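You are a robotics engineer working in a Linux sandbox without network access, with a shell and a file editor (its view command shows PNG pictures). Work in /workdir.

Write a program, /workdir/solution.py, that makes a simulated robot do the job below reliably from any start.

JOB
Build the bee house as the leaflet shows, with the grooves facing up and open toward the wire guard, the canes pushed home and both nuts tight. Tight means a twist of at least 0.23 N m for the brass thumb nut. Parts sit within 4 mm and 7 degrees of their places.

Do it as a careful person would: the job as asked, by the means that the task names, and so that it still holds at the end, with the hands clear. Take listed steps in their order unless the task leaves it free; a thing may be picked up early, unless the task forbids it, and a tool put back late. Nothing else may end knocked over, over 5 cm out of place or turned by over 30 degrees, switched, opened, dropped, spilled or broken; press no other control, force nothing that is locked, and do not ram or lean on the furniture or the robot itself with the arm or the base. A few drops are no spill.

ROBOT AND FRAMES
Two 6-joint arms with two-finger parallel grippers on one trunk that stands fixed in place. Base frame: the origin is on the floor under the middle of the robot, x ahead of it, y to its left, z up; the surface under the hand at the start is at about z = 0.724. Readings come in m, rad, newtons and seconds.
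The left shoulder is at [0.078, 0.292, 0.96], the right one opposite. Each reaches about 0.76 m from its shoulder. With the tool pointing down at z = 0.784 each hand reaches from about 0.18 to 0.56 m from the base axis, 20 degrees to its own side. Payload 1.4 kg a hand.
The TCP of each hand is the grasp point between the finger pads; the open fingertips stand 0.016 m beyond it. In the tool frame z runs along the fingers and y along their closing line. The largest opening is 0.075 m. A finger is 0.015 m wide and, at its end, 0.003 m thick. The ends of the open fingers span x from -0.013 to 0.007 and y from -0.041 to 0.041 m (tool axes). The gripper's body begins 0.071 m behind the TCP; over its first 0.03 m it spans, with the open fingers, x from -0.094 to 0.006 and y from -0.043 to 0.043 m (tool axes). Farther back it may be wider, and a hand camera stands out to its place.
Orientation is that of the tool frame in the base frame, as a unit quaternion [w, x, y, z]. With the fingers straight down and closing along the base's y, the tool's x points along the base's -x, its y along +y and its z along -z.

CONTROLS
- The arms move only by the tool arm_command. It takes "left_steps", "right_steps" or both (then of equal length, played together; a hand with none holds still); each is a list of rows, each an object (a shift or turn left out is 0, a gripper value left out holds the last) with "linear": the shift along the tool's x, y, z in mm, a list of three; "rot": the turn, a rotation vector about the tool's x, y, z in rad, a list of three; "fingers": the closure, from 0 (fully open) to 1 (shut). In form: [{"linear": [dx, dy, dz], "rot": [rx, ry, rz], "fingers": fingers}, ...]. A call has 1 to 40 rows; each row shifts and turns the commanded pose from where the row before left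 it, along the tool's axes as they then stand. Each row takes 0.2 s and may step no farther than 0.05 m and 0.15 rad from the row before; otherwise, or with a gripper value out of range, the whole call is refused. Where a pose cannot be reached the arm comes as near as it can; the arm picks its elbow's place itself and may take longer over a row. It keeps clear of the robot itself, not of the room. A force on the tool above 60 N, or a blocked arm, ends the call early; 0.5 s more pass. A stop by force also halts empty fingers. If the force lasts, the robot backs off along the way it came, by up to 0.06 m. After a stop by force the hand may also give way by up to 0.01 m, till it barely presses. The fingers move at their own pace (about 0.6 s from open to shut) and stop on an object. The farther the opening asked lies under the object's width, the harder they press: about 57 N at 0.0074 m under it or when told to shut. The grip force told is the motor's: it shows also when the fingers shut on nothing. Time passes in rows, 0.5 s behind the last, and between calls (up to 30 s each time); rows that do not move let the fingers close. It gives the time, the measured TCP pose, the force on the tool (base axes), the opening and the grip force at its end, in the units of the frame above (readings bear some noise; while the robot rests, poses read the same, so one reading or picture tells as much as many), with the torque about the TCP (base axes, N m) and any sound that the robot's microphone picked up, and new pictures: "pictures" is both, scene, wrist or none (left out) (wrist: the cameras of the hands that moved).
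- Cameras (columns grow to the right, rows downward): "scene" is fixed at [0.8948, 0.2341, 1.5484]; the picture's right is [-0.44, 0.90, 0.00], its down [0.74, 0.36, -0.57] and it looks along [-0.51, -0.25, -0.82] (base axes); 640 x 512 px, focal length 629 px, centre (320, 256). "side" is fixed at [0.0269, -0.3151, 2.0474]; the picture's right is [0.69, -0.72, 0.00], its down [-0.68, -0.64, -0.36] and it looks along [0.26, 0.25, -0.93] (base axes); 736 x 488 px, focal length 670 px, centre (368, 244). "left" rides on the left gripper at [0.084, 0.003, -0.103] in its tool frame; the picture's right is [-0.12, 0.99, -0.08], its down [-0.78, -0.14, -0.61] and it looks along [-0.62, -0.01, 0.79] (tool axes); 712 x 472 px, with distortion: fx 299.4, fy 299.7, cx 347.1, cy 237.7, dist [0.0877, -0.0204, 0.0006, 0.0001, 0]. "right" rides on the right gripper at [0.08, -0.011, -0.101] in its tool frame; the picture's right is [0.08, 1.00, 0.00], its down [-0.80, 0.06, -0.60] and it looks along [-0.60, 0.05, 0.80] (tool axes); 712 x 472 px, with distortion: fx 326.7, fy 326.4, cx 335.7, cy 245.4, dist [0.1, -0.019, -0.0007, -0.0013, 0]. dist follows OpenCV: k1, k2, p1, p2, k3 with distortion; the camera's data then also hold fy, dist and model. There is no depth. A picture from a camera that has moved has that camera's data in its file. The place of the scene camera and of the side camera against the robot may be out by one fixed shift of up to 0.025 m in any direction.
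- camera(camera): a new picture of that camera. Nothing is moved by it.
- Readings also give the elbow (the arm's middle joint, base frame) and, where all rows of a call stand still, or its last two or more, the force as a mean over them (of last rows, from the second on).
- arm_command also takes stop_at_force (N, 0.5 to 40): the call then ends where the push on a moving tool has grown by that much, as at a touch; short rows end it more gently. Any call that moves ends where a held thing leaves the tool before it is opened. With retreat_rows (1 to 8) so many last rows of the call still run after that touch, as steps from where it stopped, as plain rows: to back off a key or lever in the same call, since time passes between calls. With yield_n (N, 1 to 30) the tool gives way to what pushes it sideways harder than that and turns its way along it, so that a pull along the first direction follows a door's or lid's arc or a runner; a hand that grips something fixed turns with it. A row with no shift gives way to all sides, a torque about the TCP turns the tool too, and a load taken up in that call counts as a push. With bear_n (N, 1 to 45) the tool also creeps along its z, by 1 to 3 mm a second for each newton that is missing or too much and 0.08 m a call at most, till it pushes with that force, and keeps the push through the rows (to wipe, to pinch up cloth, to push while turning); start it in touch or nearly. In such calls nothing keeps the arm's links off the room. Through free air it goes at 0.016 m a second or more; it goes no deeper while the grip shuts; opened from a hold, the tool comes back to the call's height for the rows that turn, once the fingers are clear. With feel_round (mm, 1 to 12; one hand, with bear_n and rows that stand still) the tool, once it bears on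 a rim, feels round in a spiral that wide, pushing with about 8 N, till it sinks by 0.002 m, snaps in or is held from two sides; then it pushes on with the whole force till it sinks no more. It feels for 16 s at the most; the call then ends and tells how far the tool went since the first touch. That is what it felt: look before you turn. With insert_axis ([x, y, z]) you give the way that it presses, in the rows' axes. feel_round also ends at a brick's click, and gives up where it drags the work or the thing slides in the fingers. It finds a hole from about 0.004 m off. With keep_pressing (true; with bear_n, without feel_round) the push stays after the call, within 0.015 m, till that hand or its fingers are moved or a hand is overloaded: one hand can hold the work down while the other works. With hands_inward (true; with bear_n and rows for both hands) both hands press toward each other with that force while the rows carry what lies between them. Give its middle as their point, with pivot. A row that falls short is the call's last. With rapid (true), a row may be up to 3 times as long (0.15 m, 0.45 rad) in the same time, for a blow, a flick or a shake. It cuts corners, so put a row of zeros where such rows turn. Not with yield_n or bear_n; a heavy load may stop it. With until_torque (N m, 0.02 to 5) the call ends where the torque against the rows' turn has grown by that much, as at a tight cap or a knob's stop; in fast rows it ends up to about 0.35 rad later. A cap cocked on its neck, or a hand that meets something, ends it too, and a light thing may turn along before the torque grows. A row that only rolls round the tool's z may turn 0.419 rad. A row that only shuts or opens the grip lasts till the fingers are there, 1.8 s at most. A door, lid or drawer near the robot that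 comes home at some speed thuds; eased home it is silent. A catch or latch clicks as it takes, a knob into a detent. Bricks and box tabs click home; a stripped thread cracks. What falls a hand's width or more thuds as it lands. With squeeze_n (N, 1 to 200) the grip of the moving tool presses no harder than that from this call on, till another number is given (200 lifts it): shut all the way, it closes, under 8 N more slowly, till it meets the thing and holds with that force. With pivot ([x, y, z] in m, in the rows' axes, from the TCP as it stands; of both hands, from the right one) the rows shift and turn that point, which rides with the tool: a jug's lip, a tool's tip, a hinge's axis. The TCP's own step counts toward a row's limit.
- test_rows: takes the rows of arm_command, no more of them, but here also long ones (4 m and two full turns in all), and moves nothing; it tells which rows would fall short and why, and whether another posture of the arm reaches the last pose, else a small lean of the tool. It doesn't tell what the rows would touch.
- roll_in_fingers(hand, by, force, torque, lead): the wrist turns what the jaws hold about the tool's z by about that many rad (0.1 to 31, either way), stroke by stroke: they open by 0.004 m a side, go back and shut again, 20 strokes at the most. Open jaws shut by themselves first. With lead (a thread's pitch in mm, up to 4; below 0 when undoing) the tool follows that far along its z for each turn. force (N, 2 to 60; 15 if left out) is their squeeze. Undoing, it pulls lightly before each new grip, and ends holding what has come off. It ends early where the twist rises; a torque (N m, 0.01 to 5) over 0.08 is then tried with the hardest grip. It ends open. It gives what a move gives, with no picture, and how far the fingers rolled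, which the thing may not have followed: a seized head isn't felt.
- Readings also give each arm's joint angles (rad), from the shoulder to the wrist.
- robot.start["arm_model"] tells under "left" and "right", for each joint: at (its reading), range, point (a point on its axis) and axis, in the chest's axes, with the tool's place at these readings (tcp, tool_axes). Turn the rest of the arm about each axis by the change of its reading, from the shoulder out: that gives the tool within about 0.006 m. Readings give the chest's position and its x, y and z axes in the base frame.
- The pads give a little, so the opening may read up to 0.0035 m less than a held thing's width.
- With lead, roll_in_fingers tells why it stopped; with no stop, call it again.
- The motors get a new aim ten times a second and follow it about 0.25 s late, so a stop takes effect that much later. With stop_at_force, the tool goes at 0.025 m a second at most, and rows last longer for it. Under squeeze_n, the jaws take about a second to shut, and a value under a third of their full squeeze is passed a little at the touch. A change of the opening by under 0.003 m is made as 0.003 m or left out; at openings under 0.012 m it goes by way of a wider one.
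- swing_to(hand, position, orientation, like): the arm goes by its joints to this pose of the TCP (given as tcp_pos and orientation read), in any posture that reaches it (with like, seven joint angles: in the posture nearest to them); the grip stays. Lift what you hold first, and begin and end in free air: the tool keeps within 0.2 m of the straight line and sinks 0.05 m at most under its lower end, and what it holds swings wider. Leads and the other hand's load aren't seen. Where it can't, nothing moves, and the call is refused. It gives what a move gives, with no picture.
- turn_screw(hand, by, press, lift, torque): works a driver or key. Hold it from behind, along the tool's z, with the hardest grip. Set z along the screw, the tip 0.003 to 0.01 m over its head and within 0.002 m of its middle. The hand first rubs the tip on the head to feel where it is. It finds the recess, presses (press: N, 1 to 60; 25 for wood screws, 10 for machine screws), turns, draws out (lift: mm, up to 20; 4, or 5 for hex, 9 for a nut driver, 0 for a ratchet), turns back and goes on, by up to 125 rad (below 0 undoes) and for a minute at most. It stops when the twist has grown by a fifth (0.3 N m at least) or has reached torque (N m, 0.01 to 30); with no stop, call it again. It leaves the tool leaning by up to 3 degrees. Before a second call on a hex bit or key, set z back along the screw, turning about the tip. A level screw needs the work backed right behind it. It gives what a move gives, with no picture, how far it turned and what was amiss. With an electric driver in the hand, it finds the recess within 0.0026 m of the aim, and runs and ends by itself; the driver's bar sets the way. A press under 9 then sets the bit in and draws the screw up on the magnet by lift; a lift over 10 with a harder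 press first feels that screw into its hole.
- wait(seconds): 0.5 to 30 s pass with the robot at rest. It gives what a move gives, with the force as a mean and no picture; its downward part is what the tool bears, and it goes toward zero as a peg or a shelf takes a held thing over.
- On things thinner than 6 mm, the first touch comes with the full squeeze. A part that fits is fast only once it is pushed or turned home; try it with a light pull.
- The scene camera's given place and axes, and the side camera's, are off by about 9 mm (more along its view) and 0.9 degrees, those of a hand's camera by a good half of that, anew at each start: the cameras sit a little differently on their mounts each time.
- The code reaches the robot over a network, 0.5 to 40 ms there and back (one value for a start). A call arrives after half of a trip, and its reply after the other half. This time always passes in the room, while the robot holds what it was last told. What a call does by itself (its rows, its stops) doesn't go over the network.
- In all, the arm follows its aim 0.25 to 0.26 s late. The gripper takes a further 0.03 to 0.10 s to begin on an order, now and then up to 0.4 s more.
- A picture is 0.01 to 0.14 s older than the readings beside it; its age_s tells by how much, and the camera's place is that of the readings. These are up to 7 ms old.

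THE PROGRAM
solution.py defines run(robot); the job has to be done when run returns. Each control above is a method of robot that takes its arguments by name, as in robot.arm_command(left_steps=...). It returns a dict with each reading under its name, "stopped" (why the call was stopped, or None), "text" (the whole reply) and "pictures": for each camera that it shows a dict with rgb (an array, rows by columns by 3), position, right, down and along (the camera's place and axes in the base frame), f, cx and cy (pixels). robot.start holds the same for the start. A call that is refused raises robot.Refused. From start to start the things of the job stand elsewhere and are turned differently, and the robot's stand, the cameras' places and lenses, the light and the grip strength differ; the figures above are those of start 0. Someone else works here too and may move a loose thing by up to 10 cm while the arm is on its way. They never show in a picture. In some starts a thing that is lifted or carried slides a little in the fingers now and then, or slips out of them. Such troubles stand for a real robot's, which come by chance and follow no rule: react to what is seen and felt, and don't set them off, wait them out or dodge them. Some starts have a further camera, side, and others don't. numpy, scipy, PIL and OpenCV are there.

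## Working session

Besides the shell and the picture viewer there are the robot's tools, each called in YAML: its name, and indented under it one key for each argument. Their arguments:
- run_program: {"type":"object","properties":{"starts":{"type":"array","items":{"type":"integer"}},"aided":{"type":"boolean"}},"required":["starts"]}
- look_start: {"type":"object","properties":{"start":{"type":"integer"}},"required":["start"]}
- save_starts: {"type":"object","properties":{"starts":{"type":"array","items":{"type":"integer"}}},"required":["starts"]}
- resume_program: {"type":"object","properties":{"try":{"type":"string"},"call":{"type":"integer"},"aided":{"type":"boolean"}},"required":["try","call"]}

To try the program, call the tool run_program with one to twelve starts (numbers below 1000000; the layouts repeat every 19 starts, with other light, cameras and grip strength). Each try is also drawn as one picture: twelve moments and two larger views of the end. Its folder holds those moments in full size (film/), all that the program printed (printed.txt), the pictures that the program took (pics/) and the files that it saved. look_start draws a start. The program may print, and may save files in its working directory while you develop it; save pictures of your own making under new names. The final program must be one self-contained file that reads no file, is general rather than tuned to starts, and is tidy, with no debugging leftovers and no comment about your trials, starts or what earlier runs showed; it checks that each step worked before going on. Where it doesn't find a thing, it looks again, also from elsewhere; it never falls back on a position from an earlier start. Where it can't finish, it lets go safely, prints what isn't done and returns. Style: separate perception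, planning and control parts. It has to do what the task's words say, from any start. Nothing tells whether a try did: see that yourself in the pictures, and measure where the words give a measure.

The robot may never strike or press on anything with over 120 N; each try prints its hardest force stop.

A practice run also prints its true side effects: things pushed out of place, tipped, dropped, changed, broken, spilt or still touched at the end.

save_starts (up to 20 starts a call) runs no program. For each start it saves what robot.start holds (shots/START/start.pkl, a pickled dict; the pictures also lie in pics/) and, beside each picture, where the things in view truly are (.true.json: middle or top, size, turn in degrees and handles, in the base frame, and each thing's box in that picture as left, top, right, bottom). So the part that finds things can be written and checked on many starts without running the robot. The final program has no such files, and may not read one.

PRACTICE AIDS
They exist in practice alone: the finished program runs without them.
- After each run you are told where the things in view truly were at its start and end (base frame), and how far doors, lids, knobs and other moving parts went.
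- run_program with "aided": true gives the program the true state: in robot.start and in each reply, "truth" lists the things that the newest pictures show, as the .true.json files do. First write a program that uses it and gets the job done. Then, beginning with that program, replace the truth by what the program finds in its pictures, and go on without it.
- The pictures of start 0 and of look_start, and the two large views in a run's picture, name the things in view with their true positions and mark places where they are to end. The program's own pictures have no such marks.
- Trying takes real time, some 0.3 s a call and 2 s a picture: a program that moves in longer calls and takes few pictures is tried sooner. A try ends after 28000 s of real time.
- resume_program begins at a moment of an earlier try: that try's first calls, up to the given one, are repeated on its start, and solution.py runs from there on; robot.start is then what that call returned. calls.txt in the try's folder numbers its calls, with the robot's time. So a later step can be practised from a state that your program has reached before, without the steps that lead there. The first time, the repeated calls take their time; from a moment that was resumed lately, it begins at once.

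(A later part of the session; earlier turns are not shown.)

```bash
cd /workdir && cat src/50_planning.py
```

```text
# =============================================================================
# Planning: the leaflet's steps, grasps and free paths
# =============================================================================

OPEN = 75.0
# Where the house should stand (x, y, yaw) so that the hands reach it from the step with this part on.
WORK_PLACES = {CANE: (418.0, -25.0, 0.0), SHORT_WALL: (370.0, -10.0, 0.0)}
WORK_SPREAD = np.array([[10.0, 0, 0], [0, 60, 6], [0, 0, 7]])


class Setback(Exception):
    """A step did not work out; it may be tried again."""


@dataclass(eq=False)
class Goal:
    """A part's seat in the floor's frame and the way out of it.

    Along that way lie the gates, where the part has to find a hole or a rod, the distance from
    which it is clear of the house, and the slack within which it may be let go. Far out, the way
    may bow to the front or back.
    """

    shape: Shape
    seat: np.ndarray
    way_out: np.ndarray
    gates: tuple
    clear: float
    slack: float
    bow: float = 0.0
    part: Part = None

    def at(self, distance):
        return shift(self.bow * (distance / self.clear) ** 3) @ shift(*np.multiply.outer(self.way_out, distance)) @ self.seat

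    @property
    def gap(self):
        """How far the worse end of the part is out of its seat."""
        return (transform(self.part.local - self.seat, self.shape.bounds * X) @ self.way_out).max()


def leaflet_steps():
    """The steps of the leaflet; the goals within one step may be reached in any order."""
    def layer(shape, y, level):
        height = DECK + 16 * level
        return Goal(shape, pose(0, y, height), Z, (ROD_TOP - height, DOWEL_TOP - height), ROD_TOP - height + 16, 18)

    def cane(y):
        return Goal(CANE, pose(BORE_DEPTH - 100, y, STACK_TOP - BORE_Z), -X, (BORE_DEPTH,), BORE_DEPTH + 16, 62)

    def wall(shape, x, y, yaw, slack=7):
        return Goal(shape, pose(x, y, DECK - SLOT_DEPTH, yaw), Z, (SLOT_DEPTH,), 104, slack, 9 * np.sign(x))

    def on_rods(shape, x, y, height, slack):
        return Goal(shape, pose(x, y, height), Z, (ROD_TOP - height,), ROD_TOP - height + 16, slack)

    return [*([layer(PALE_TRAY, ROD_Y, level), layer(DARK_TRAY, -ROD_Y, level)] for level in range(3)),
            [layer(BLOCK, y, 3) for y in (ROD_Y, -ROD_Y)],
            [cane(y + offset) for y in (-ROD_Y, ROD_Y) for offset in (-BORE_Y, BORE_Y)],
            [wall(SHORT_WALL, 0, y, 0) for y in (0, SIDE_SLOT, -SIDE_SLOT)],
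            [wall(LONG_WALL, BACK_SLOT, 0, 90, slack=10), wall(GUARD, FRONT_SLOT, 0, 90)],
            [on_rods(ROOF, 0, 0, WALL_TOP, 4)],
            [on_rods(NUT, ROD_X, y, THREAD_TOP, 0) for y in (ROD_Y, -ROD_Y)]]


def entry(goal, gate, forward, attempt):
    """Poses, one for each row, that take a part through a gate; `forward` points from the wrist to the part.

    The part sways from side to side, and it starts short of its place, because it slides away from
    the wrist when it is held up. A wall goes corner first, slides to the slot's end and is levelled.
    """
    search = 0.8 * max(attempt - 1, 0) ** 0.6 * np.array([np.cos(2.4 * attempt), np.sin(2.4 * attempt)])
    count = np.arange(39 if goal.shape in (CANE, *WALLS) else 14 if attempt else 5)
    sway = np.sin(count * np.pi / 2)

    def phases(*values):
        return np.interp(count / count[-1], (0, 0.53, 0.68, 0.92, 1), values)

    if goal.shape is CANE:
        return (shift(0, phases(1, 1, 0.7, 0.2, 0) * (search[0] + 2.5 * sway), phases(1, 0.7, 0.2, 0, 0) * (search[1] + 2.5))
                @ goal.at(gate - phases(-3, 6, 9, 13, 14)))
    if goal.shape in WALLS:
        end = np.sign(forward[0]) * goal.shape.bounds[1, 0]
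        corner = pose(end + np.sign(end) * phases(-12, -12, 7, 5, 0), phases(1, 1, 0.3, 0.5, 0) * (search[0] + 5 * sway),
                      tilt=phases(1, 1, 1, 0, 0) * -380 / end)
        return goal.at(gate - phases(-3, 8, 7, 7, 7)) @ corner @ shift(-end)
    aside = 0.6 * np.r_[search, 0] + np.outer(min(attempt, 1) * phases(1, 1, 1, 0.3, 0) * sway, np.cross(2.5 * Z, forward))
    return goal.at(gate - phases(-2, 2, 3.5, 6, 7)) @ pose(*(aside - 0.4 * forward).T)


class Grasps:
    """Tool poses in a part's frame, each with a cost; the part's width there, and how wide to open for it."""

    def __init__(self, width, opening, places, yaws=(0, 180), tilts=(-30, -15, 0, 10, 20, 30, 40, 50)):
        self.width, self.opening = width, opening
        rows = [(*place, yaw, tilt) for place in places for yaw in yaws for tilt in tilts]
        x, y, lowest, cost, yaw, self.tilts = np.array(rows, float).T
        turn = pose(yaw=yaw, tilt=self.tilts) @ DOWN
        pad = rotate(turn, [0, 0, 9])
        tip = rotate(turn, [[-8, 0, 16], [5.5, 0, 16]])[..., 2].min(-1)
        self.tools = shift(x - pad[:, 0], y - pad[:, 1], lowest - tip) @ turn
        self.costs = cost + (np.abs(self.tilts - 10) / 35) ** 3

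    def holds(self, width):
        return -4.5 < width - self.width < 2.5


def places_along(xs, lowest, unbalance):
    return [(x, 0, lowest, (x / unbalance) ** 2) for x in sorted({side * x for x in xs for side in (-1, 1)})]


GRASPS = {
    PALE_TRAY: Grasps(45, 58, places_along((0, 18, 36), 3.5, 25)),
    DARK_TRAY: Grasps(45, 58, places_along((0, 18, 36), 3.5, 25)),
    BLOCK: Grasps(45, 58, places_along((0, 18, 36), 6, 25)),
    CANE: Grasps(12, 26, [(x, 0, -5.5, 3 * (abs(x) < 20)) for x in (-42, -10, 10, 42)]),
    SHORT_WALL: Grasps(8, 22, places_along((0, 18, 36), 78, 22)),
    LONG_WALL: Grasps(8, 22, places_along((0, 20, 40), 81, 22)),
    GUARD: Grasps(8, 22, places_along((0, 20, 40), 78, 22)),
    ROOF: Grasps(17.2, 36, [(x - 5, 0, 14.5, (x / 18) ** 2) for x in (-30, -15, 0, 15, 30)]),
    NUT: Grasps(23.6, 40, [(0, 0, 13.5, 0)], range(0, 360, 10), (-42, -35, -25, -12, 0, 20, 40, 50, 56)),
    FLOOR: Grasps(45, 53, [(x, y, z, z / 12 - 5) for x in (-36, 36) for y in (-ROD_Y, ROD_Y) for z in (60, 76)]),
}


def grasps_on(shape, face):
    """The grasps of a shape that rests so; those of a fallen one slant enough for a quarter turn."""
    if not face:
        return GRASPS[shape]
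    rest = shape.rests[0 if face in ENDS else face]
    low, high = max(np.sort(transform(rest, shape.boxes), 1), key=lambda box: box[1, 2])
    places = places_along([max(high[0] - 14, 0)], high[2] - 12.5, 99)
    grasps = Grasps(high[1] - low[1], GRASPS[shape].opening, places, tilts=(-55, -50, -45, -30, -15, 0, 20, 35, 40, 45))
    grasps.tools = inverse(rest) @ grasps.tools
    return grasps


def swivel(grasps, skew):
    """The turn, in a part's frame, about the upright through the finger pads of each grasp."""
    pads = transform(grasps, 9 * Z)
    return shift(*pads.T) @ pose(yaw=skew) @ shift(*-pads.T)


def opening_for(shape, skew):
    return GRASPS[shape].opening + 0.6 * abs(skew)


def alike_turns(shape):
    """The turns about its z that leave a shape as it was."""
    return pose(yaw=np.arange(0, 360, 360 / shape.symmetry if shape.symmetry else 30))


def placed(frames, solids):
    return transform(frames, solids.reshape(-1, 3)).reshape(frames.shape[:-2] + solids.shape)


def gaps(moving, fixed, most=16.0):
    """For each set of moving solids its least distance from the fixed ones, by separating axes."""
    result = np.full(len(moving), most)
    fixed_low, fixed_high = fixed.min(1) - most, fixed.max(1) + most
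    normals, sides = face_planes(fixed)[..., :3], fixed[:, [1, 2, 4]] - fixed[:, :1]
    for start in range(0, len(moving), 300):
        some = moving[start:start + 300]
        near = ((some.min(2)[:, :, None] < fixed_high) & (some.max(2)[:, :, None] > fixed_low)).all(-1)
        number, solid, other = np.nonzero(near)
        own = some[number, solid]
        ridges = own[:, [1, 3, 5, 7, 2, 4]] - own[:, [0, 2, 4, 6, 0, 0]]
        crossed = np.cross(ridges[:, :, None], sides[other, None]).reshape(-1, 18, 3)
        axes = np.concatenate([face_planes(own)[..., :3], normals[other], unit(crossed + 1e-4 * Z)], 1)
        mine, theirs = own @ axes.mT, fixed[other] @ axes.mT
        apart = np.maximum(mine.min(1) - theirs.max(1), theirs.min(1) - mine.max(1)).max(1)
        np.minimum.at(result, start + number, apart)
    return result


def arm_solids(arm, joints, tools, width, load=NO_SOLIDS):
    """The solids of an arm from its elbow on, with a load that is given in the tool frame."""
    links, camera = arm.links(joints), transform(arm.mount(), CAMERA_SOLID)
    return np.concatenate([placed(tools, np.concatenate([gripper_solids(width), WRIST_SOLIDS, [camera], load]))]
                          + [placed(links[link], solids) for link, solids in LINK_SOLIDS.items()], -3)


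def body_gaps(arm, joints, width):
    """How much nearer to its body the robot would let the hand come; it goes by its readings."""
    solids = np.concatenate([gripper_solids(width), WRIST_SOLIDS, [transform(arm.bracket, CAMERA_SOLID)]])
    return gaps(placed(arm.nominal_tool(joints), solids), BODY_SOLIDS) + 2


def blindness(arm, tools):
    """For each tool pose a cost that rises as the chest hides the fingers' surroundings from the camera."""
    eye, spot = (transform(tools, point) - CHEST_SOLID[7] for point in (arm.mount()[:3, 3], 20 * X + 16 * Z))
    above = (eye[..., 0] < 0) & (np.abs(eye[..., 1] + CHEST_SOLID[7, 1]) < CHEST_SOLID[7, 1])
    return above * np.maximum(np.cross(unit(spot - eye), unit(eye * [1, 0, 1]))[..., 1], 0) * 40


def risks(arm, tools, width, obstacles, load=NO_SOLIDS):
    """For each tool pose a cost that rises near joint limits and obstacles, and is infinite beyond them."""
    flat = tools.reshape(-1, 4, 4)
    result = np.full(len(flat), np.inf)
    near = np.flatnonzero(arm.margin(arm.nominal_joints(flat) - arm.errors[:6]) > -0.08)
    joints = arm.joints(flat[near])
    margin = arm.margin(joints)
    near, joints, margin = near[margin > 0], joints[margin > 0], margin[margin > 0]
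    gap = np.minimum(gaps(arm_solids(arm, joints, flat[near], width, load), obstacles), body_gaps(arm, joints, width))
    result[near] = np.where(gap > -1.5, 6 * np.exp(-margin / 0.1) + 12 * np.exp(-gap.clip(-2) / 2.2), np.inf)
    return result.reshape(tools.shape[:-2]) + blindness(arm, tools)


class Router:
    """Finds free ways, as joint angles, for one hand with its load."""

    LEVERS = np.array([2, 2, 2, 1, 1, 0.7])

    def __init__(self, planner, hand, width):
        self.planner, self.hand, self.arm, self.width = planner, hand, hand.arm, width
        self.obstacles = planner.obstacles(hand.held)

    def room_along(self, joints):
        solids = arm_solids(self.arm, joints, self.arm.tool(joints), self.width, self.hand.load)
        gap = np.min([gaps(solids, self.obstacles), self.planner.berth(self.hand, solids), body_gaps(self.arm, joints, self.width)], 0)
        margin = self.arm.margin(joints)
        return np.where(margin < min(margin[0], 0) - 0.015, -99, gap)

    def length(self, joints):
        return np.abs(np.diff(joints, axis=0) * self.LEVERS).max(1).sum()

    def straight_exits(self, end, point, wanted):
        """Ways from a tool pose upward and toward a point."""
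        inward = unit((point - end[:3, 3]) * [1, 1, 0])
        for rise, back in itertools.product((0, 35, 70, 115, 170), (0, 50, 120)):
            for corner in (min(rise, 35) * Z, min(back, 50) * inward, rise * Z + min(back, 20) * inward):
                middle, last = shift(*corner) @ end, shift(*back * inward + rise * Z) @ end
                joints = self.arm.joints(np.concatenate([straight(end, middle), straight(middle, last, 20)]))
                gap = self.room_along(joints)
                if gap[-1] > wanted + 2 and gap.min() >= min(gap[0] - 1.5, wanted):
                    yield joints
                    break

    def winding_exits(self, end, aim):
        """Ways from a tool pose that wind between the obstacles toward a posture."""
        joints = self.arm.joints(end)[None]
        while len(joints) < 60 and self.length([joints[-1], aim]) > 0.4:
            steps = joints[-1] + np.r_[np.zeros((1, 6)), 0.07 * unit(self.planner.chance.normal(size=(60, 6))) / self.LEVERS]
            gap = self.room_along(steps)
            best = np.argmin(norm((aim - steps) * self.LEVERS) + 2 * np.exp(-gap / 3) + (gap < min(gap[0], 3)))
            joints = np.r_[joints, [steps[best]]]
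            if len(joints) % 7 == 0 and gap[best] > 5:
                yield joints

    def joined(self, firsts, lasts, wanted):
        """The shortest free way out along one exit, across, and in along another."""
        ways = []
        for first, last in itertools.product(firsts, lasts):
            between = np.linspace(first[-1], last[-1], int(self.length([first[-1], last[-1]]) / 0.07) + 2)
            ways.append((between, np.concatenate([first, between, last[::-1]])))
        for between, way in sorted(ways, key=lambda pair: self.length(pair[1])):
            gap = self.room_along(between)
            if gap.min() >= min(2 * wanted - 1, gap[0] - 0.5, gap[-1] - 0.5) > 0:
                return way
        return None

    def way(self, *ends):
        """A way from one tool pose to another, if need be through some pose in the open; None if there is none."""
        front = self.arm.base + (240, 60 * self.arm.sign, 0)
        for wanted in (8, 4):
            if (way := self.joined(*(self.straight_exits(end, front, wanted) for end in ends), wanted)) is not None:
                return way
        for x, y, z, yaw in self.planner.chance.uniform((200, 50, 880, -80), (400, 330, 1030, 80), (8, 4)):
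            via = pose(x, -self.arm.sign * y, z, yaw) @ DOWN
            aim = self.arm.joints(via)
            out, back = (self.joined([*self.straight_exits(end, via[:3, 3], 3), *self.winding_exits(end, aim)], [aim[None]], 3)
                         for end in ends)
            if out is not None and back is not None:
                return np.r_[out, back[::-1]]
        return None


class Planner:
    """Chooses hands, grasps, resting places, viewpoints and paths from what is known of the room."""

    REGRASP, ARM_BERTH = 7.0, 28.0

    def __init__(self, room, hands):
        self.room, self.hands = room, hands
        self.chance, self.setbacks = np.random.default_rng(0), 0
        self.ground = ConvexHull(np.concatenate([part.edges["point"][:, :2] for part in room.parts])).equations
        self.homes = {hand: self.home(hand) for hand in hands}

    def home(self, hand):
        """A pose at which a hand is clear of the room and out of the other hand's way."""
        x, y, z, tilt = np.array(list(itertools.product((170, 230, 290), (200, 270, 340), (990, 1060), (-30, -15, 0)))).T
        tools = pose(x, -hand.arm.sign * y, z, tilt=tilt) @ DOWN
        gap = gaps(arm_solids(hand.arm, hand.arm.joints(tools), tools, OPEN), self.obstacles(), 40.0)
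        return tools[np.argmin(risks(hand.arm, tools, OPEN, self.obstacles()) + (x - y) / 60 - gap / 5)]

    def obstacles(self, *left_out):
        table = corners((100, -900, 600), (1200, 900, self.room.table - 5))
< truncated lines 300-345 >
...l):
        """Resting places for a change of grasp, the cost of each grasp there, and the cost from there to the goal."""
        grasps, spots = GRASPS[part.shape], self.free_spots(part)
        there = self.takings(part, spots, grasps.tools).swapaxes(0, 1)
        final = np.array([self.fitting(hand, part, goal, grasps.tools).min(0) for hand in self.hands])
        onward = (there + final + grasps.costs).min((1, 2)) + self.REGRASP
        by_another = (there + onward[:, None, None]).min(0, initial=np.inf)
        return spots, there, np.minimum(onward, (there + by_another + grasps.costs).min((1, 2)) + self.REGRASP)

    def righting(self, part):
        """The next move of a fallen part on its way onto an end and from there upright: (hand, grasp, spot)."""
        spots, onward = self.free_spots(part), np.zeros(1)
        for faces in [ENDS] + [[part.face]] * (part.face not in ENDS):
            tools, targets, spots = grasps_on(part.shape, faces[0]).tools, spots, self.free_spots(part, faces)
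            turned, moved = self.takings(part, targets, tools) + onward[:, None], self.takings(part, spots, tools)
            onward = (moved + turned.min(1, keepdims=True, initial=np.inf)).min((0, 2)) + self.REGRASP
        frames, there = part.pose @ alike_turns(part.shape), np.concatenate([turned, moved + onward[:, None]], 1)
        costs = self.takings(part, frames, tools)[:, :, None] + there[:, None]
        if costs.min(initial=np.inf) == np.inf:
            raise Setback(f"the {part.shape.name} cannot be set upright")
        side, turn, spot, number = np.unravel_index(costs.argmin(), costs.shape)
        trace("righting", part.shape.name, part.face, costs.min(), spot < len(targets))
        part.pose = frames[turn]
        return self.hands[side], tools[number], np.concatenate([targets, spots])[spot]

    def choose(self, goals):
        """The cheapest next move toward one of the goals: (cost, goal, part, hand, grasp); setbacks vary the choice."""
        options = []
        for goal in goals:
            grasps = GRASPS[goal.shape]
            for part in self.room.loose(goal.shape):
                first = self.takings(part, part.pose, grasps.tools)
                first += self.setbacks * self.chance.random(first.shape)
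                final = np.array([self.fitting(hand, part, goal, grasps.tools).min(0) for hand in self.hands])
                options.append([first + grasps.costs + final, first + grasps.costs, goal, part])
        if not options:
            raise Setback(f"a {goals[0].shape.name} is missing")
        for option in sorted(options, key=lambda option: option[1].min()):
            direct, first, goal, part = option
            if min(other[0].min() for other in options) > first.min() + self.REGRASP + 3:
                _, there, onward = self.stopovers(part, goal)
                option[0] = np.minimum(direct, first + (there + onward[:, None, None]).min(0, initial=np.inf))
        costs, _, goal, part = min(options, key=lambda option: option[0].min())
        side, number = np.unravel_index(costs.argmin(), costs.shape)
        return costs.min(), goal, part, self.hands[side], GRASPS[part.shape].tools[number]

    def destination(self, hand, goals):
        """The goal that suits the part in a hand best, and where to put it down first for a new grasp or a closer look."""
        part, grasp = hand.held, inverse(hand.held.local)[None]
        doubt = 50 * (part.shape is BLOCK and part.direction_proof < 6 - self.setbacks / 2)
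        options = [(self.fitting(hand, part, goal, grasp).min() + doubt + 4 * self.setbacks * self.chance.random(), goal, None)
                   for goal in goals if goal.shape is part.shape]
        for _, goal, _ in list(options):
            if min(option[0] for option in options) > self.REGRASP:
                spots, _, onward = self.stopovers(part, goal)
                costs = self.taking(hand, part, spots, grasp)[:, 0] + np.minimum(onward, 100)
                options += [(cost, goal, spot) for cost, spot in zip(costs, spots)]
        cost, goal, spot = min(options, key=lambda option: option[0])
        if cost == np.inf:
            raise Setback(f"the {part.shape.name} can neither be fitted nor put down")
        return goal, spot

    def resting_place(self, hand):
        spots = self.free_slots() if hand.held.shape in WALLS else self.free_spots(hand.held)
        costs = self.taking(hand, hand.held, spots, inverse(hand.held.local)[None])
        if costs.min(initial=np.inf) == np.inf:
            raise Setback(f"there is no room to put the {hand.held.shape.name} down")
        return spots[costs.argmin()]

    def release_distance(self, hand, goal):
        """How near to its seat a hand can bring its part and still open without jolting the house."""
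        floor, = self.room.all(FLOOR)
        distances = np.arange(goal.slack + 1.0)
        tools = floor.pose @ goal.at(distances) @ inverse(hand.held.local)
        solids = arm_solids(hand.arm, hand.arm.joints(tools), tools, GRASPS[goal.shape].width + 7)
        free = gaps(solids, self.obstacles(hand.held)) > (4.5 if goal.shape in WALLS else 2)
        return distances[free].min(initial=goal.slack)

    def skewed_grasp(self, part):
        """The best grasp askew, which turns a flat part as the fingers shut: (cost, hand, grasp, skew)."""
        grasps, options = GRASPS[part.shape], []
        for skew in (-28, -21, -14, 14, 21, 28):
            turns = swivel(grasps.tools, skew)
            gap = gaps(placed(part.pose @ turns, part.shape.solids), self.obstacles(part)[:-1])
            costs = self.takings(part, part.pose, turns @ grasps.tools, skew) + grasps.costs + 6 * np.exp(-gap / 3)
            side, number = np.unravel_index(costs.argmin(), costs.shape)
            options.append((costs.min() + abs(skew) / 14, self.hands[side], turns[number] @ grasps.tools[number], skew))
        return min(options, key=lambda option: option[0])

    def shove(self, part):
        """How to push a flat part to where it is easier to take: (cost, hand, tool pose behind it, its run-up, shift)."""
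        grasps, obstacles, options = GRASPS[part.shape], self.obstacles(part), []
        yaw, tilt, back = np.array(list(itertools.product(range(0, 360, 15), range(-30, 51, 10), (16, 24)))).T
        distances, awkward = np.arange(0, 140, 15), (np.abs(tilt) + back) / 40 + np.abs(np.cos(np.radians(yaw)))
        for side, slant in itertools.product(range(4), (-12, 0, 12)):
            frame, depth = part.pose @ pose(*part.shape.bounds.mean(0)[:2], yaw=90 * side), np.ptp(part.shape.bounds[:, side % 2]) / 2
            heading = rotate(frame @ pose(yaw=slant), X)
            moves = shift(*np.outer(heading, distances))
            tools = frame @ pose(-depth - back, -(depth + back) * np.radians(slant), 5 + np.abs(tilt) / 9, yaw, tilt) @ DOWN @ shift(z=-16)
            gap, inland = gaps(placed(moves, part.solids), obstacles[:-1]), self.inland(transform(moves, part.middle))
            moves = moves[np.logical_and.accumulate((gap > min(gap[0] - 1, 6)) & (inland > min(inland[0] - 1, 30)))]
            there = (self.takings(part, moves @ part.pose, grasps.tools) + grasps.costs).min((0, 2))
            for hand in self.hands:
                first = risks(hand.arm, shift(z=np.array([[0], [40]])) @ tools, 0, self.obstacles()).max(0)
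                along = np.maximum.accumulate(np.maximum(risks(hand.arm, moves[:, None] @ tools, 0, obstacles), first))
                costs = along + awkward + (there + distances[:len(moves)] / 60)[:, None]
                last, number = np.unravel_index(costs.argmin(), costs.shape)
                run_up = gaps(placed(tools[[number]], gripper_solids(0)), part.solids, 40.0)[0]
                options.append((costs.min(), hand, inverse(part.pose) @ tools[number], shift(*run_up * heading), moves[last]))
        return min(options, key=lambda option: option[0])

    def push(self, part, goal):
        """A hand that can push a part home, and the pose of its shut fingers in the part's frame."""
        low, high = part.shape.bounds
        if part.shape is CANE:
            lean, yaw, tilt = np.array(list(itertools.product((15, 25), (-90, 90), (0, 20, 40)))).T
            tools, costs = pose(low[0] - 1, 0, -4, tilt=lean) @ pose(yaw=yaw, tilt=tilt), lean / 10
        else:
            x, yaw, tilt = np.array(list(itertools.product((0, -38, 38), range(0, 360, 30), (0, 15, 30)))).T
            tools, costs = pose(x, 0, high[2] + tilt / 15, yaw, tilt), np.abs(x) / 15 + tilt / 20
        tools = tools @ DOWN @ shift(z=-16)
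        frames = self.room.all(FLOOR)[0].pose @ goal.at(np.array([0, goal.slack + 10]))[:, None]
        risk = np.array([risks(hand.arm, frames @ tools, 0, self.obstacles(part)).max(0) for hand in self.hands])
        side, number = np.unravel_index((risk + costs).argmin(), risk.shape)
        if risk[side, number] == np.inf:
            raise Setback(f"the {part.shape.name} cannot be pushed home")
        return self.hands[side], tools[number]

    def floor_path(self, place):
        """Poses along which the floor can slide past the other things to near a work place, and where they end."""
        floor, = self.room.all(FLOOR)
        start = coordinates(floor.pose)[[0, 1, 3]]
        misses = self.chance.normal(size=(500, 3)) * self.chance.random((500, 1)) * 1.5
        ends = place + misses @ WORK_SPREAD
        vias = start + self.chance.uniform((-220, -70, -25), (0, 70, 25), (500, 3)) * self.chance.random((500, 1)) ** 0.3
        vias[:100] = start
        turned = np.where(self.chance.random((500, 1)) < 0.5, vias, np.c_[vias[:, :2], ends[:, 2]])
        legs = [np.linspace(a, b, 12, axis=1) for a, b in itertools.pairwise([start + 0 * vias, vias, turned, ends])]
        ways = np.concatenate(legs, 1)
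        frames = pose(ways[..., 0], ways[..., 1], floor.pose[2, 3], ways[..., 2])
        others = self.obstacles(*self.room.family(floor))[:-1]
        outline = corners(FLOOR.bounds[0], (*FLOOR.bounds[1, :2], DECK))[None]
        gap = gaps(placed(frames.reshape(-1, 4, 4), outline), others).reshape(ways.shape[:2])
        costs = (np.exp(-gap / 4).mean(1) * 10 + np.exp(-gap.min(1) / 3) * 3 + np.maximum(55 - self.inland(ways).min(1), 0) / 3
                 + norm(misses) ** 2 + norm(np.diff(ways, axis=1)).sum(1) / 80)
        trace("floor path", costs.min(), ways[costs.argmin(), [0, 11, 23, 35]], gap[costs.argmin()].min())
        return frames[costs.argmin()], ends[costs.argmin()]

    def clearing(self, part):
        """A move (hand, grasp, spot) for a part that the house would hem in at its work place; None if none helps."""
        grasps, clutter = GRASPS[part.shape], self.room.clutter
        now = self.takings(part, part.pose, grasps.tools)
        house = transform(shift(*WORK_PLACES[SHORT_WALL][:2], self.room.table), corners((-95, -125, 0), (125, 125, 140)))
        self.room.clutter = np.concatenate([clutter, [house]])
        spots = np.r_[[part.pose], self.free_spots(part)]
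        costs = now[:, None] + self.takings(part, spots, grasps.tools) + self.REGRASP * (np.arange(len(spots)) > 0)[:, None]
        self.room.clutter = clutter
        side, spot, number = np.unravel_index(costs.argmin(), costs.shape)
        trace("clearing", spot, costs.min())
        return (self.hands[side], grasps.tools[number], spots[spot]) if spot else None

    def stroke(self, frames):
        """The hand and the grasp that can take the floor farthest along some poses, and how many of them."""
        floor, = self.room.all(FLOOR)
        grasps = GRASPS[FLOOR]
        risk = np.array([risks(hand.arm, floor.pose @ grasps.tools, grasps.opening, self.obstacles())
                         for hand in self.hands])
        others = self.obstacles(*self.room.family(floor))
        along = np.array([risks(hand.arm, frames[:, None] @ grasps.tools, grasps.opening, others) for hand in self.hands])
        costs = np.maximum.accumulate(along, 1) + (risk + grasps.costs)[:, None] - 0.6 * np.arange(len(frames))[:, None]
        side, last, number = np.unravel_index(costs.argmin(), costs.shape)
        if not np.isfinite(costs.min()):
            raise Setback("the house is out of reach")
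        return self.hands[side], grasps.tools[number], last + 1

    def sweep(self, nut):
        """The hand that can turn a nut farthest in one stroke, and its poses relative to the nut's foot."""
        tools = pose(yaw=np.arange(192, -193, -8)) @ shift(z=28) @ DOWN
        strokes = []
        for hand in self.hands:
            grips = shift(*nut.pose[:3, 3]) @ tools
            risk = risks(hand.arm, grips, GRASPS[NUT].opening, self.obstacles(*self.room.family(nut.parent)))
            elbow_bent = hand.arm.joints(grips)[:, 2] > 0.6
            strokes += [(hand, tools[run]) for run in ndimage.find_objects(ndimage.label(elbow_bent & (risk < 4.5))[0])]
        hand, tools = max(strokes, key=lambda stroke: len(stroke[1]), default=(None, []))
        if len(tools) < 4:
            raise Setback("no hand has room to turn the nut")
        return hand, tools

    def route(self, hand, tool, width):
        return Router(self, hand, max(width, hand.width)).way(hand.arm.tool(hand.joints), tool)

    def other(self, hand):
        return self.hands[1 - self.hands.index(hand)]

    def berth(self, hand, solids):
        """How much farther than the robot demands some solids of a hand are from the other arm."""
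        return gaps(solids, self.other(hand).solids, self.ARM_BERTH + 45) - self.ARM_BERTH

    def viewpoints(self, hand, point, parts, height):
        """Tool poses above some height from which a hand's camera sees these parts round a point, the best first."""
        other, camera = self.other(hand), hand.arm.mount()
        yaw, tilt, reach = np.array(list(itertools.product(range(-140, 141, 20), (-30, -15, 0, 15, 30, 45),
                                                           (170, 230, 300, 400))), float).T
        turn = pose(yaw=yaw, tilt=tilt) @ DOWN
        tools = shift(*point) @ turn @ shift(*-transform(camera, np.outer(reach, unit(Z - 0.3 * Y))).T)
        joints = hand.arm.joints(tools)
        free = (hand.arm.margin(joints) > 0.12) & (tools[:, 2, 3] > self.room.table + height)
        free &= self.inland(tools[:, :3, 3]) > -70
        solids = arm_solids(hand.arm, joints[free], tools[free], OPEN, hand.load)
        free[free] = ((np.minimum(gaps(solids, self.obstacles(hand.held), 30.0), self.berth(hand, solids)) >= 30)
                      & (self.berth(hand, solids + 70 * Z) > 5))
        view = copy.copy(hand.view)
        view.other_arm = face_planes(other.solids)
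        hiders = [face_planes(solids_of(self.room.parts, part)) for part in parts]

        def worth(tool):
            view.pose = tool @ camera
            return np.prod([view_worth(part, view, planes) + 1 for part, planes in zip(parts, hiders)])

        return sorted(tools[free], key=worth, reverse=True)
```

```bash
cd /workdir && cat src/40_room.py; cat dev/lib.py
```

```text
# =============================================================================
# Perception: the things on the table
# =============================================================================

KIT = {FLOOR: 1, LOADED_RACK: 1, STAND: 1, ROOF: 1, PALE_TRAY: 3, BLOCK: 2, DARK_TRAY: 3, CANE: 4, NUT: 2}
FLAT_PARTS = (PALE_TRAY, DARK_TRAY, BLOCK, ROOF)
LOOK_ALIKE = {PALE_TRAY: DARK_TRAY, DARK_TRAY: PALE_TRAY}
# How far a thing may be from where it is thought to be (mm and degrees, in its own frame).
IN_HAND, NUT_IN_HAND = (2.5, 1.2, 2, 0.7, 3, 1), (1.5, 1.5, 2, 0.1, 0.1, 0.1)
SLID_IN_HAND, SWUNG_IN_HAND = (3, 1.2, 5, 0.7, 5, 1), (2.5, 0, 2.5, 0, 22, 0)
IN_SLOT, IN_SEAT = (0.7, 0.4, 0.5, 1.5, 0.4, 0.4), (0.5, 0.5, 0.5, 0.7, 0.7, 0.7)
ON_TABLE, ON_THREAD = (1.5, 1.5, 0.4, 0.2, 0.2, 1), (0.3, 0.3, 1.5, 0, 0, 0)
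NUDGED, PUSHED, TUMBLED = (3, 3, 0, 0, 0, 2), (8, 8, 0, 0, 0, 7), (3, 3, 3, 7, 7, 4)
CAMERA_SHIFT, CAMERA_DRIFT = (3, 3, 3, 0, 0, 0), (2, 2, 2, 0.5, 0.5, 0.5)


def view_worth(part, view, hiders):
    """How much of a part a view shows, and how closely."""
    edges = visible_edges(part, view, hiders)
    return np.sum(edges["length"] * edges["weight"] * (200 / norm(edges["point"] - view.eye)) ** 1.5)


def brightness(part, view):
    """How bright a part's middle line is against the whole picture."""
    line = transform(part.pose, np.outer(np.linspace(-0.9, 0.9, 21), X * part.shape.bounds[1, 0]))
    return np.median(sample(view.colours, view.project(line))[:, 0]) / np.median(view.colours[view.clear > 0, 0])


def bore_evidence(block, view, hiders):
    """How strongly a view tells that a block's bores are in its front end rather than in its back."""
    evidence = 0.0
    for end in (-1, 1):
        grid = [(51 * end, y + dy, BORE_Z + dz) for y in (-BORE_Y, 0, BORE_Y) for dy in (-2, 0, 2) for dz in (0, 2, 4)]
        points = transform(block.pose, grid)
        sight = view.eye - points[13]
        size = 12 * view.focal * end * dot(sight, block.pose[:3, 0]) / dot(sight, sight)
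        if size > 4 and view.shows(points, hiders).all():
            left, middle, right = sample(view.colours, view.project(points))[:, 0].reshape(3, -1).mean(1) + 5
            evidence -= end * min(size - 3, 9) * np.clip((0.8 - max(left, right) / middle) / 0.12, -1, 1)
    return evidence


def mesh_evidence(wall, views, hiders):
    """How much fine detail the views show on a wall's faces."""
    details = [np.zeros(1)]
    for view in views:
        side = np.sign(transform(inverse(wall.pose), view.eye)[1])
        points = transform(wall.pose, [(x, 4 * side, z) for x in range(-56, 57, 4) for z in range(30, 77, 3)])
        shown = view.shows(points, hiders) & (np.abs(unit(view.eye - points) @ wall.pose[:3, 1]) > 0.2)
        details.append(norm(sample(edge_field(view.colours), view.project(points))[shown, :2]))
    return np.concatenate(details).mean()


class Room:
    """The table's height, the parts on it and the obstacles round them."""

    LOW, HIGH = np.array([120.0, -680.0]), np.array([840.0, 560.0])

    def __init__(self, views):
        self.table, self.parts, self.sightings, self.astray = 720.0, [], {}, set()
        calibration = Calibration(views)
        for shape in (FLOOR, LOADED_RACK, STAND, ROOF, PALE_TRAY, BLOCK, DARK_TRAY):
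            right_end = min([self.HIGH[1]] + [part.middle[1] for part in self.parts if shape is STAND])
            self.detect(shape, views, KIT[shape], high=(self.HIGH[0], right_end))
            self.table = np.median([part.pose[2, 3] for part in self.parts] or [self.table])
        flat = [part for part in self.parts if part.shape is not STAND]
        if len(flat) >= 3:
            calibration.level([(part.pose[:3, 3], self.sightings[part]) for part in flat])
            self.table = calibration.table
        for part in self.parts:
            x, y, _, yaw = coordinates(part.pose)[:4]
            part.pose = pose(x, y, self.table, yaw)
            Fit([part], self.sightings[part], self.parts, {part: (3, 3, 1, 0.2, 0.2, 2)}, (3, 2, 1, 0.5))
        for shape in (CANE, NUT):
            self.detect(shape, views, KIT[shape])
        self.resolve(self.parts, views)
        if self.all(CANE):
            middle = np.mean([cane.middle for cane in self.all(CANE)], 0)
            self.parts.append(Part(CANE_RACK, pose(*middle[:2], self.table, coordinates(self.all(CANE)[0].pose)[3])))
        self.clutter = self.columns(calibration.points[np.bincount(calibration.point_of, calibration.misfit < 1) >= 3])

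    def all(self, shape):
        return [part for part in self.parts if part.shape is shape]

    def loose(self, shape):
        return [part for part in self.all(shape) if part.parent not in self.all(FLOOR)]

    def family(self, part):
        return [other for other in self.parts if part in (other, other.parent)]

    def missing(self):
        """The shapes of which the kit has more than the room."""
        shapes = [LOADED_RACK if part.shape is WALL_RACK else part.shape for part in self.parts] + [STAND]
        return [shape for shape, count in KIT.items() if shapes.count(shape) < count]

    def hiders(self, part):
        return face_planes(solids_of(self.parts, part))

    def resolve(self, parts, views):
        """Reads from the views what the outlines of newly found parts leave open."""
        for part in list(parts):
            if part.shape is BLOCK:
                self.orient(part, views)
            elif part.shape is LOADED_RACK:
                self.unload(part, views)

    def orient(self, block, views):
        """Turns a block's model round if the views so far show its bores at the other end."""
        block.direction_proof += sum(bore_evidence(block, view, self.hiders(block)) for view in views)
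        if block.direction_proof < 0:
            block.local, block.direction_proof = block.local @ BLOCK.half_turn, -block.direction_proof

    def unload(self, rack, views):
        """Splits the loaded rack into the rack and its five walls."""
        rack.shape = WALL_RACK
        walls = [Part(shape, rack.pose @ shift(0, y, RACK_BOTTOM))
                 for y, shape in zip(RACK_SLOTS, itertools.cycle((SHORT_WALL, LONG_WALL)))]
        self.parts += walls
        for wall in walls:
            wall.attach(rack)
        trace("mesh", np.array([mesh_evidence(wall, views, self.hiders(wall)) for wall in walls[1::2]]))
        max(walls[1::2], key=lambda wall: mesh_evidence(wall, views, self.hiders(wall))).shape = GUARD

    def columns(self, points):
        """Solids under the points that stand above the table and belong to no known part."""
        above = (points[:, 2] > self.table + 25) & (points[:, 2] < self.table + 400) & (points[:, 0] > 200)
        points = points[above & ~np.any([part.covers(points, 12) for part in self.parts], 0) & (points[:, 0] < 900)]
        points = points[(norm(points[:, None] - points) < 60).sum(1) >= 3]
        cells = np.round(points[:, :2] / [30, 120])
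        groups = [points[(cells == cell).all(1)] for cell in np.unique(cells, axis=0)]
        return np.reshape([corners((*group.min(0)[:2] - (3, 30), self.table), group.max(0) + (40, 30, 10))
                           for group in groups], (-1, 8, 3))

    def detect(self, shape, views, count, low=LOW, high=HIGH):
        """Searches the views for so many more parts of a shape; they join the room."""
        height = self.table + (CANE_HEIGHT - 2 if shape is CANE else 0)
        known = [part for part in self.parts if part.shape is not CANE_RACK]
        hiders, qualities, tries = face_planes(solids_of(known)), {}, 0
        for x, y, yaw, _ in EdgeMap(views, height + shape.level, low, high).search(shape):
            sure = [part for part, quality in qualities.items() if quality > 0.68]
            if len(sure) == count or tries > 2 * count + 3:
                break
            guess = Part(shape, pose(x, y, height, yaw))
            if not guess.overlaps(known + sure):
                best = sorted(views, key=lambda view: -view_worth(guess, view, hiders))[:5]
                quality, part = self.identify(guess, best)
                tries += 1
                if shape is CANE:
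                    quality *= min(1.0, brightness(part, best[0]) / 1.15) ** 2
                if part.shape is shape and quality > (0.66 if shape in FLAT_PARTS else 0.53):
                    qualities[part], self.sightings[part] = quality, best
        found = []
        for part in sorted(qualities, key=qualities.get, reverse=True):
            if len(found) < count and not part.overlaps(found):
                found.append(part)
        self.parts += found
        trace("detect", shape.name, len(found), np.array(sorted(qualities.values())[::-1]))
        return found

    def detect_fallen(self, shape, views, low, high):
        """Searches some views for one more part that may lie on any face or lean on other things."""
        known, evidence = face_planes(solids_of(self.parts)), {}

        def free(frame):
            return ((known[..., :3] @ Part(shape, frame).middle + known[..., 3]).max(1) > 2).all()

        for face, rest in enumerate(shape.rests):
            outline, lifts = (lying(shape, rest), [0]) if face else (shape, [0, 8, 16, 24])
            places = [(score, pose(x, y, height, yaw)) for height in self.table + np.array(lifts)
                      for x, y, yaw, score in EdgeMap(views, height + outline.level, low, high).search(outline)[:40]]
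            frames = [frame for _, frame in sorted(places, key=lambda place: -place[0]) if free(frame @ rest)]
            turns = [np.eye(4)] + [shape.half_turn] * (outline.symmetry == 1)
            for frame, turn in itertools.product(frames[:2 * len(lifts) + 1], turns):
                part = Part(shape, frame @ turn @ rest)
                seek(part, [part], views, self.parts, TUMBLED)
                fit = Fit([part], views, self.parts, {part: TUMBLED}, (3, 2, 1, 0.5))
                if fit.quality(part) > 0.66 and free(part.pose) and part.solids[..., 2].min() > self.table - 3.5:
                    near = [other for other in self.parts if other.covers(part.middle[None], 60).any()]
                    gain = self.support(near + [part], views) - self.support(near, views)
                    evidence[part] = min(gain, self.support([part], views))
                    trace("   candidate", fit.quality(part), fit.seen[part], evidence[part], coordinates(part.pose))
        found = [part for part in sorted(evidence, key=evidence.get)[-1:] if evidence[part] > norm(shape.bounds[1]) / 3]
        for part in found:
            x, y, z, yaw = coordinates(part.pose)[:4]
            trace("detect fallen", shape.name, evidence[part], coordinates(part.pose), self.table)
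            if part.pose[2, 2] > 0.9993 and abs(z - self.table) < 2.5:
                part.pose = pose(x, y, (z + self.table) / 2, yaw)
        self.parts += found
        return found

    def support(self, parts, views):
        """How many more of the edges of some parts the views confirm than they would by chance."""
        fit = Fit(parts, views, self.parts + parts, {views[0]: np.full(6, 0.01)}, (0.5,))
        return sum(fit.found[part] - 0.6 * fit.seen[part] for part in parts)

    def identify(self, guess, views):
        """The best fit near a guess, also turned round or of the shape that looks alike, with its quality."""
        shapes = [guess.shape] + ([LOOK_ALIKE[guess.shape]] if guess.shape in LOOK_ALIKE else [])
        turns = [np.eye(4)] + [guess.shape.half_turn] * (guess.shape.symmetry == 1 and guess.shape not in (BLOCK, STAND))
        parts = [Part(shape, guess.pose @ turn) for shape in shapes for turn in turns]
        fits = [Fit([part], views, self.parts, {part: (5, 5, 4, 0.6, 0.6, 3)}, (5, 3, 2, 1, 0.5)) for part in parts]
        return max(((fit.quality(part), part) for fit, part in zip(fits, parts)), key=lambda pair: pair[0])

    def looseness(self, part):
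        if part.parent in self.parts:
            return IN_SLOT if part.shape in WALLS else IN_SEAT
        if part.parent:
            return NUT_IN_HAND if part.shape is NUT else IN_HAND
        return ON_TABLE

    def base(self, part):
        return part.parent if part.parent in self.parts else part

    def observe(self, views, doubts):
        """Brings fresh views and the parts in them into agreement; some parts may be farther off, by their doubts.

        A thing on the table that the views do not confirm keeps its pose, and is sought more widely next time.
        """
        priors = {item: item.local for item in self.parts + views}
        held = [part for part in self.parts if part.parent in views]
        resting = [part for part in self.parts if not self.base(part).parent and part.shape is not CANE_RACK]
        shown, sighted = [], []
        for view in views:
            worth = {part: view_worth(part, view, self.hiders(part)) for part in resting}
            best = [part for part in sorted(worth, key=worth.get, reverse=True)[:7] if worth[part] > 25]
            marks = [part for part in best if self.base(part) not in self.astray]
            witnessed = len(views) > 1 and any(part.parent is view for part in held)
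            trace("    worth", sum(map(worth.get, marks)))
            if sum(map(worth.get, marks)) > (650 if witnessed else 150):
                seek(view, marks, [view], self.parts, CAMERA_SHIFT)
                sighted.append(view)
            shown += best
        doubts = ({part: self.looseness(part) for part in held} | doubts
                  | {part: PUSHED for part in map(self.base, shown) if part in self.astray})
        for part, spreads in doubts.items():
            family = [part] + [child for child in shown if child.parent is part]
            if spreads is SLID_IN_HAND:
                pads = part.parent.pose @ inverse(part.parent.arm.mount()) @ shift(z=9)
                seek(part, family, views, self.parts, SWUNG_IN_HAND, pads)
                priors[part] = part.local
            placed_by_witness = part in held and sighted and part.parent not in sighted
            seek(part, family, [part.parent] if placed_by_witness else sighted or views, self.parts, spreads)
            if placed_by_witness:
                seek(part.parent, family, sighted, self.parts, CAMERA_SHIFT)
        parts = list(dict.fromkeys([*doubts, *shown]))
        bases = list(dict.fromkeys(map(self.base, parts)))
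        spreads = {part: np.maximum(self.looseness(part), doubts.get(part, 0)) for part in parts + bases}
        fit = Fit(parts, views, self.parts, spreads | dict.fromkeys(views, CAMERA_DRIFT), (2.5, 1.5, 1, 0.5, 0.5), priors)
        unconfirmed = {part for part in bases if not part.parent and fit.quality(part, unseen=1.0) < 0.5}
        self.astray = self.astray - set(bases) | unconfirmed
        for part in spreads:
            if self.base(part) in unconfirmed:
                part.local = priors[part]
            elif part in self.loose(BLOCK) and fit.quality(part) > 0.6:
                self.orient(part, views)
        return fit
import glob,os,sys,pickle,json,time
for _f in sorted(glob.glob('/workdir/src/*.py')): exec(compile(open(_f).read(),_f,'exec'))
import tools
VERBOSE=False
def trace(*a):
    if VERBOSE: print(*a)
np.set_printoptions(precision=2,suppress=True,linewidth=200)
def overlay(view,parts,others=None,scale=2,crop=True,match=False):
    im=cv2.resize(view.rgb[...,::-1],None,fx=scale,fy=scale,interpolation=cv2.INTER_CUBIC);allp=[]
    for p in parts:
        so=np.concatenate([np.zeros((0,8,3))]+[o.solids for o in (others if others is not None else parts) if o is not p])
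        e=visible_edges(p,view,so)
        if not len(e): continue
        uv=(view.project(e['point'])+.5)*scale-.5;allp.append(uv)
        px,off,tr,sh=match_edges(e,view,1.5)
        for u,o,t in zip(uv,off,tr): cv2.circle(im,tuple(int(round(a*8)) for a in u),9,(255,0,0) if abs(o)<1 and t>.4 else (0,0,255),-1,cv2.LINE_AA,3)
    if crop and allp:
        a=np.concatenate(allp);lo=np.maximum(a.min(0)-40,0).astype(int);hi=(a.max(0)+40).astype(int);im=im[lo[1]:hi[1],lo[0]:hi[0]]
    return im[::-1,::-1].copy()
def pack(ims,width=1900,out='tmp/a.png'):
    rows=[[]];w=0
    for i in ims:
        if w+i.shape[1]>width and rows[-1]: rows.append([]);w=0
        rows[-1].append(i);w+=i.shape[1]+4
    M=np.zeros((sum(max(i.shape[0] for i in r)+4 for r in rows),max(sum(i.shape[1]+4 for i in r) for r in rows),3),np.uint8);y=0
    for r in rows:
        x=0
        for i in r: M[y:y+i.shape[0],x:x+i.shape[1]]=i;x+=i.shape[1]+4
        y+=max(i.shape[0] for i in r)+4
    cv2.imwrite(out,M)
def truth(s):
    things={}
    for f in glob.glob(f'/workdir/shots/{s}/pics/*.true.json'):
        for t in json.load(open(f))['things']: things[(t['name'],tuple(t['centre']))]=t
    return list(things.values())
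class FakeRobot:
    def __init__(s,start): s.start=start
def load_views(run,n=99):
    L=tools.rec(run);R=FakeRobot(L[0][2]);H={s:Hand(R,s) for s in ('left','right')};V=[]
    for name,kw,r in L[:n+1]:
        for s,h in H.items():
            if s+'_tcp_pos' in r: h.read(r)
            if s in (r.get('pictures') or {}): V.append(View(r['pictures'][s],h.arm,h.joints,h.width))
    return H,V
def srun(s): return ('013' if s<10 else '014')+f'_start{s}'
def survey_data(s,redo=False):
    H,V=load_views(srun(s));f=f'/workdir/tmp/cal{s}.pkl'
    if redo or not os.path.exists(f):
        C=Calibration(V);good=np.bincount(C.point_of,C.misfit<1)>=3
        pickle.dump(([(h.arm.errors,h.arm.bracket) for h in H.values()],[v.pose for v in V],C.table,C.points[good],np.bincount(C.view_of,C.misfit<1).astype(int),C.state),open(f,'wb'))
    E,P,table,pts,cnt,state=pickle.load(open(f,'rb'))
    for h,e in zip(H.values(),E): h.arm.errors,h.arm.bracket=e
    for v,p in zip(V,P): v.pose=p
    return H,V,table,pts,cnt,state
def ortho(V,height,low=(100,-620),high=(800,560),cell=1.5):
    g=np.mgrid[high[0]:low[0]:-cell,high[1]:low[1]:-cell];P=np.dstack([*g,np.full(g.shape[1:],height)])
    tot=np.zeros(P.shape);W=np.zeros(P.shape[:2])
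    for v in V:
        px=v.project(P);si=v.eye-P;w=(si[...,2]/dot(si,si)*300)**8*v.inside(px)*(sample(v.clear,px)>0)
        tot+=w[...,None]*sample(v.rgb,px);W+=w
    im=(tot/(W[...,None]+1e-12)).astype(np.uint8)[...,::-1].copy()
    return im,(lambda p:np.stack([(high[1]-np.asarray(p)[...,1])/cell,(high[0]-np.asarray(p)[...,0])/cell],-1))
def drawpart(im,to,p,txt='',col=(255,0,0)):
    b=p.shape.bounds;c=transform(p.pose,[[b[0,0],b[0,1],0],[b[1,0],b[0,1],0],[b[1,0]+10,0,0],[b[1,0],b[1,1],0],[b[0,0],b[1,1],0]])
    cv2.polylines(im,[(to(c)*8).astype(np.int32)],True,col,1,cv2.LINE_AA,3)
    if txt: cv2.putText(im,txt,tuple((to(p.pose[:3,3])-[16,0]).astype(int)),0,0.45,(0,0,0),3);cv2.putText(im,txt,tuple((to(p.pose[:3,3])-[16,0]).astype(int)),0,0.45,(255,255,255),1)
SHAPES={v.name:v for v in list(globals().values()) if isinstance(v,Shape)}
def load_room(s):
    H,V=load_views(srun(s));E,P,table,parts,clutter=pickle.load(open(f'/workdir/tmp/room{s}.pkl','rb'))
    for h,e in zip(H.values(),E): h.arm.errors,h.arm.bracket=e
    for v,p in zip(V,P): v.pose=p
    R=Room.__new__(Room);R.table=table;R.parts=[Part(SHAPES[n],p) for n,p in parts];R.clutter=clutter;R.sightings={}
    return H,V,R
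def drawroom(V,R,cell=2.0,txt=''):
    im,to=ortho(V,R.table+12,(120,-680),(860,580),cell)
    for p in R.parts: drawpart(im,to,p)
    for c in R.clutter: cv2.rectangle(im,tuple(to(c[0]).astype(int)),tuple(to(c[7]).astype(int)),(0,0,255),1)
    cv2.putText(im,str(txt),(5,25),0,0.9,(0,255,255),2)
    return im
def load_state(run,n=None):
    d=sorted(glob.glob(f'/workdir/runs/{run}*'))[-1]
    f=f'{d}/state{n}.pkl' if n is not None else max(glob.glob(d+'/state*.pkl'),key=lambda p:int(p.split('state')[1][:-4]))
    class U(pickle.Unpickler):
        def persistent_load(s,k): return SHAPES[k[1]] if k[0]=='shape' else None if k[0]=='robot' else np.broadcast_to(np.uint8(0),k[1]) if k[0]=='zeros' else globals()[k[1]]
    return U(open(f,'rb')).load()
def moves(run):
    """(side, aim joints, reached joints, last two aim steps, reply)"""
    L=tools.rec(run,False);out=[]
    def T(r,s): return rigid(Rotation.from_quat(r[s+'_orientation'],scalar_first=True).as_matrix(),1000*np.array(r[s+'_tcp_pos']))
    for s in ('left','right'):
        K=Kinematics(s);aim=T(L[0][2],s);st=np.zeros(6)
        for i,(n,kw,r) in enumerate(L):
            if s+'_steps' not in kw: continue
            for row in kw[s+'_steps']:
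                q0=K.nominal_joints(aim);aim=aim@twist(np.r_[row.get('linear',[0,0,0]),row.get('rot',[0,0,0])].astype(float));st=np.clip(st+(K.nominal_joints(aim)-q0)/.006,-1,1)
            if r['stopped']: aim=T(r,s);continue
            out.append((s,i,K.nominal_joints(aim),K.nominal_joints(T(r,s)),st,(T(r,s)-aim)[:3,3],r))
    return out
def view_at(run,n,b):
    d=os.path.basename(sorted(glob.glob(f'/workdir/runs/{run}*'))[-1]);L=tools.rec(d,False);P=L[n][2]['pictures'];side=[k for k in P if k in('left','right')][0];p=P[side];p['rgb']=cv2.imread(p['file'])[...,::-1].copy()
    h=b.hands[side=='right'];h.read([r for _,_,r in L[:n+1] if side+'_tcp_pos' in r][-1])
    return View(p,h.arm,h.joints,h.width)
def rectify(v,frame,xs,ys,res=0.2):
    g=np.mgrid[xs[1]:xs[0]:-res,ys[1]:ys[0]:-res];P=transform(frame,np.dstack([*g,0*g[0]]).reshape(-1,3)).reshape(*g.shape[1:],3)
    im=cv2.remap(v.rgb[...,::-1].copy(),v.project(P).astype(np.float32),None,cv2.INTER_CUBIC)
    for x in range(int(np.ceil(xs[0]/10))*10,xs[1],10): r=int((xs[1]-x)/res);cv2.line(im,(0,r),(8,r),(0,0,255));cv2.putText(im,str(x),(10,r+4),0,.4,(0,0,255));im[r,::6]=(0,0,255)
    for y in range(int(np.ceil(ys[0]/10))*10,ys[1],10): r=int((ys[1]-y)/res);cv2.putText(im,str(y),(r-8,14),0,.4,(0,0,255));im[::6,min(r,im.shape[1]-1)]=(0,0,255)
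    return im
def loadb(f):
    class U(pickle.Unpickler):
        def persistent_load(s,k): return SHAPES[k[1]] if k[0]=='shape' else None if k[0]=='robot' else np.broadcast_to(np.uint8(0),k[1]) if k[0]=='zeros' else globals()[k[1]]
    b=U(open(f,'rb')).load();b.room.__dict__.setdefault('astray',set())
    for p in b.room.parts: p.__dict__.setdefault('failed_grasps',[])
    for h in b.hands: h.__dict__.setdefault('held_width',h.width)
    return b
def why(b,hand,tool,width,*left):
    ob=np.concatenate([b.planner.obstacles(hand.held,*left),b.planner.other(hand).solids]);q=hand.arm.joints(tool);S=arm_solids(hand.arm,q,tool,width,hand.load)
    g=np.array([gaps(S[:,None],x[None]) for x in ob]);i,j=np.unravel_index(g.argmin(),g.shape)
    return f'gap {g.min():.1f} own {j} vs {ob[i].mean(0).round()} margin {hand.arm.margin(q):.2f} q {q}'
```

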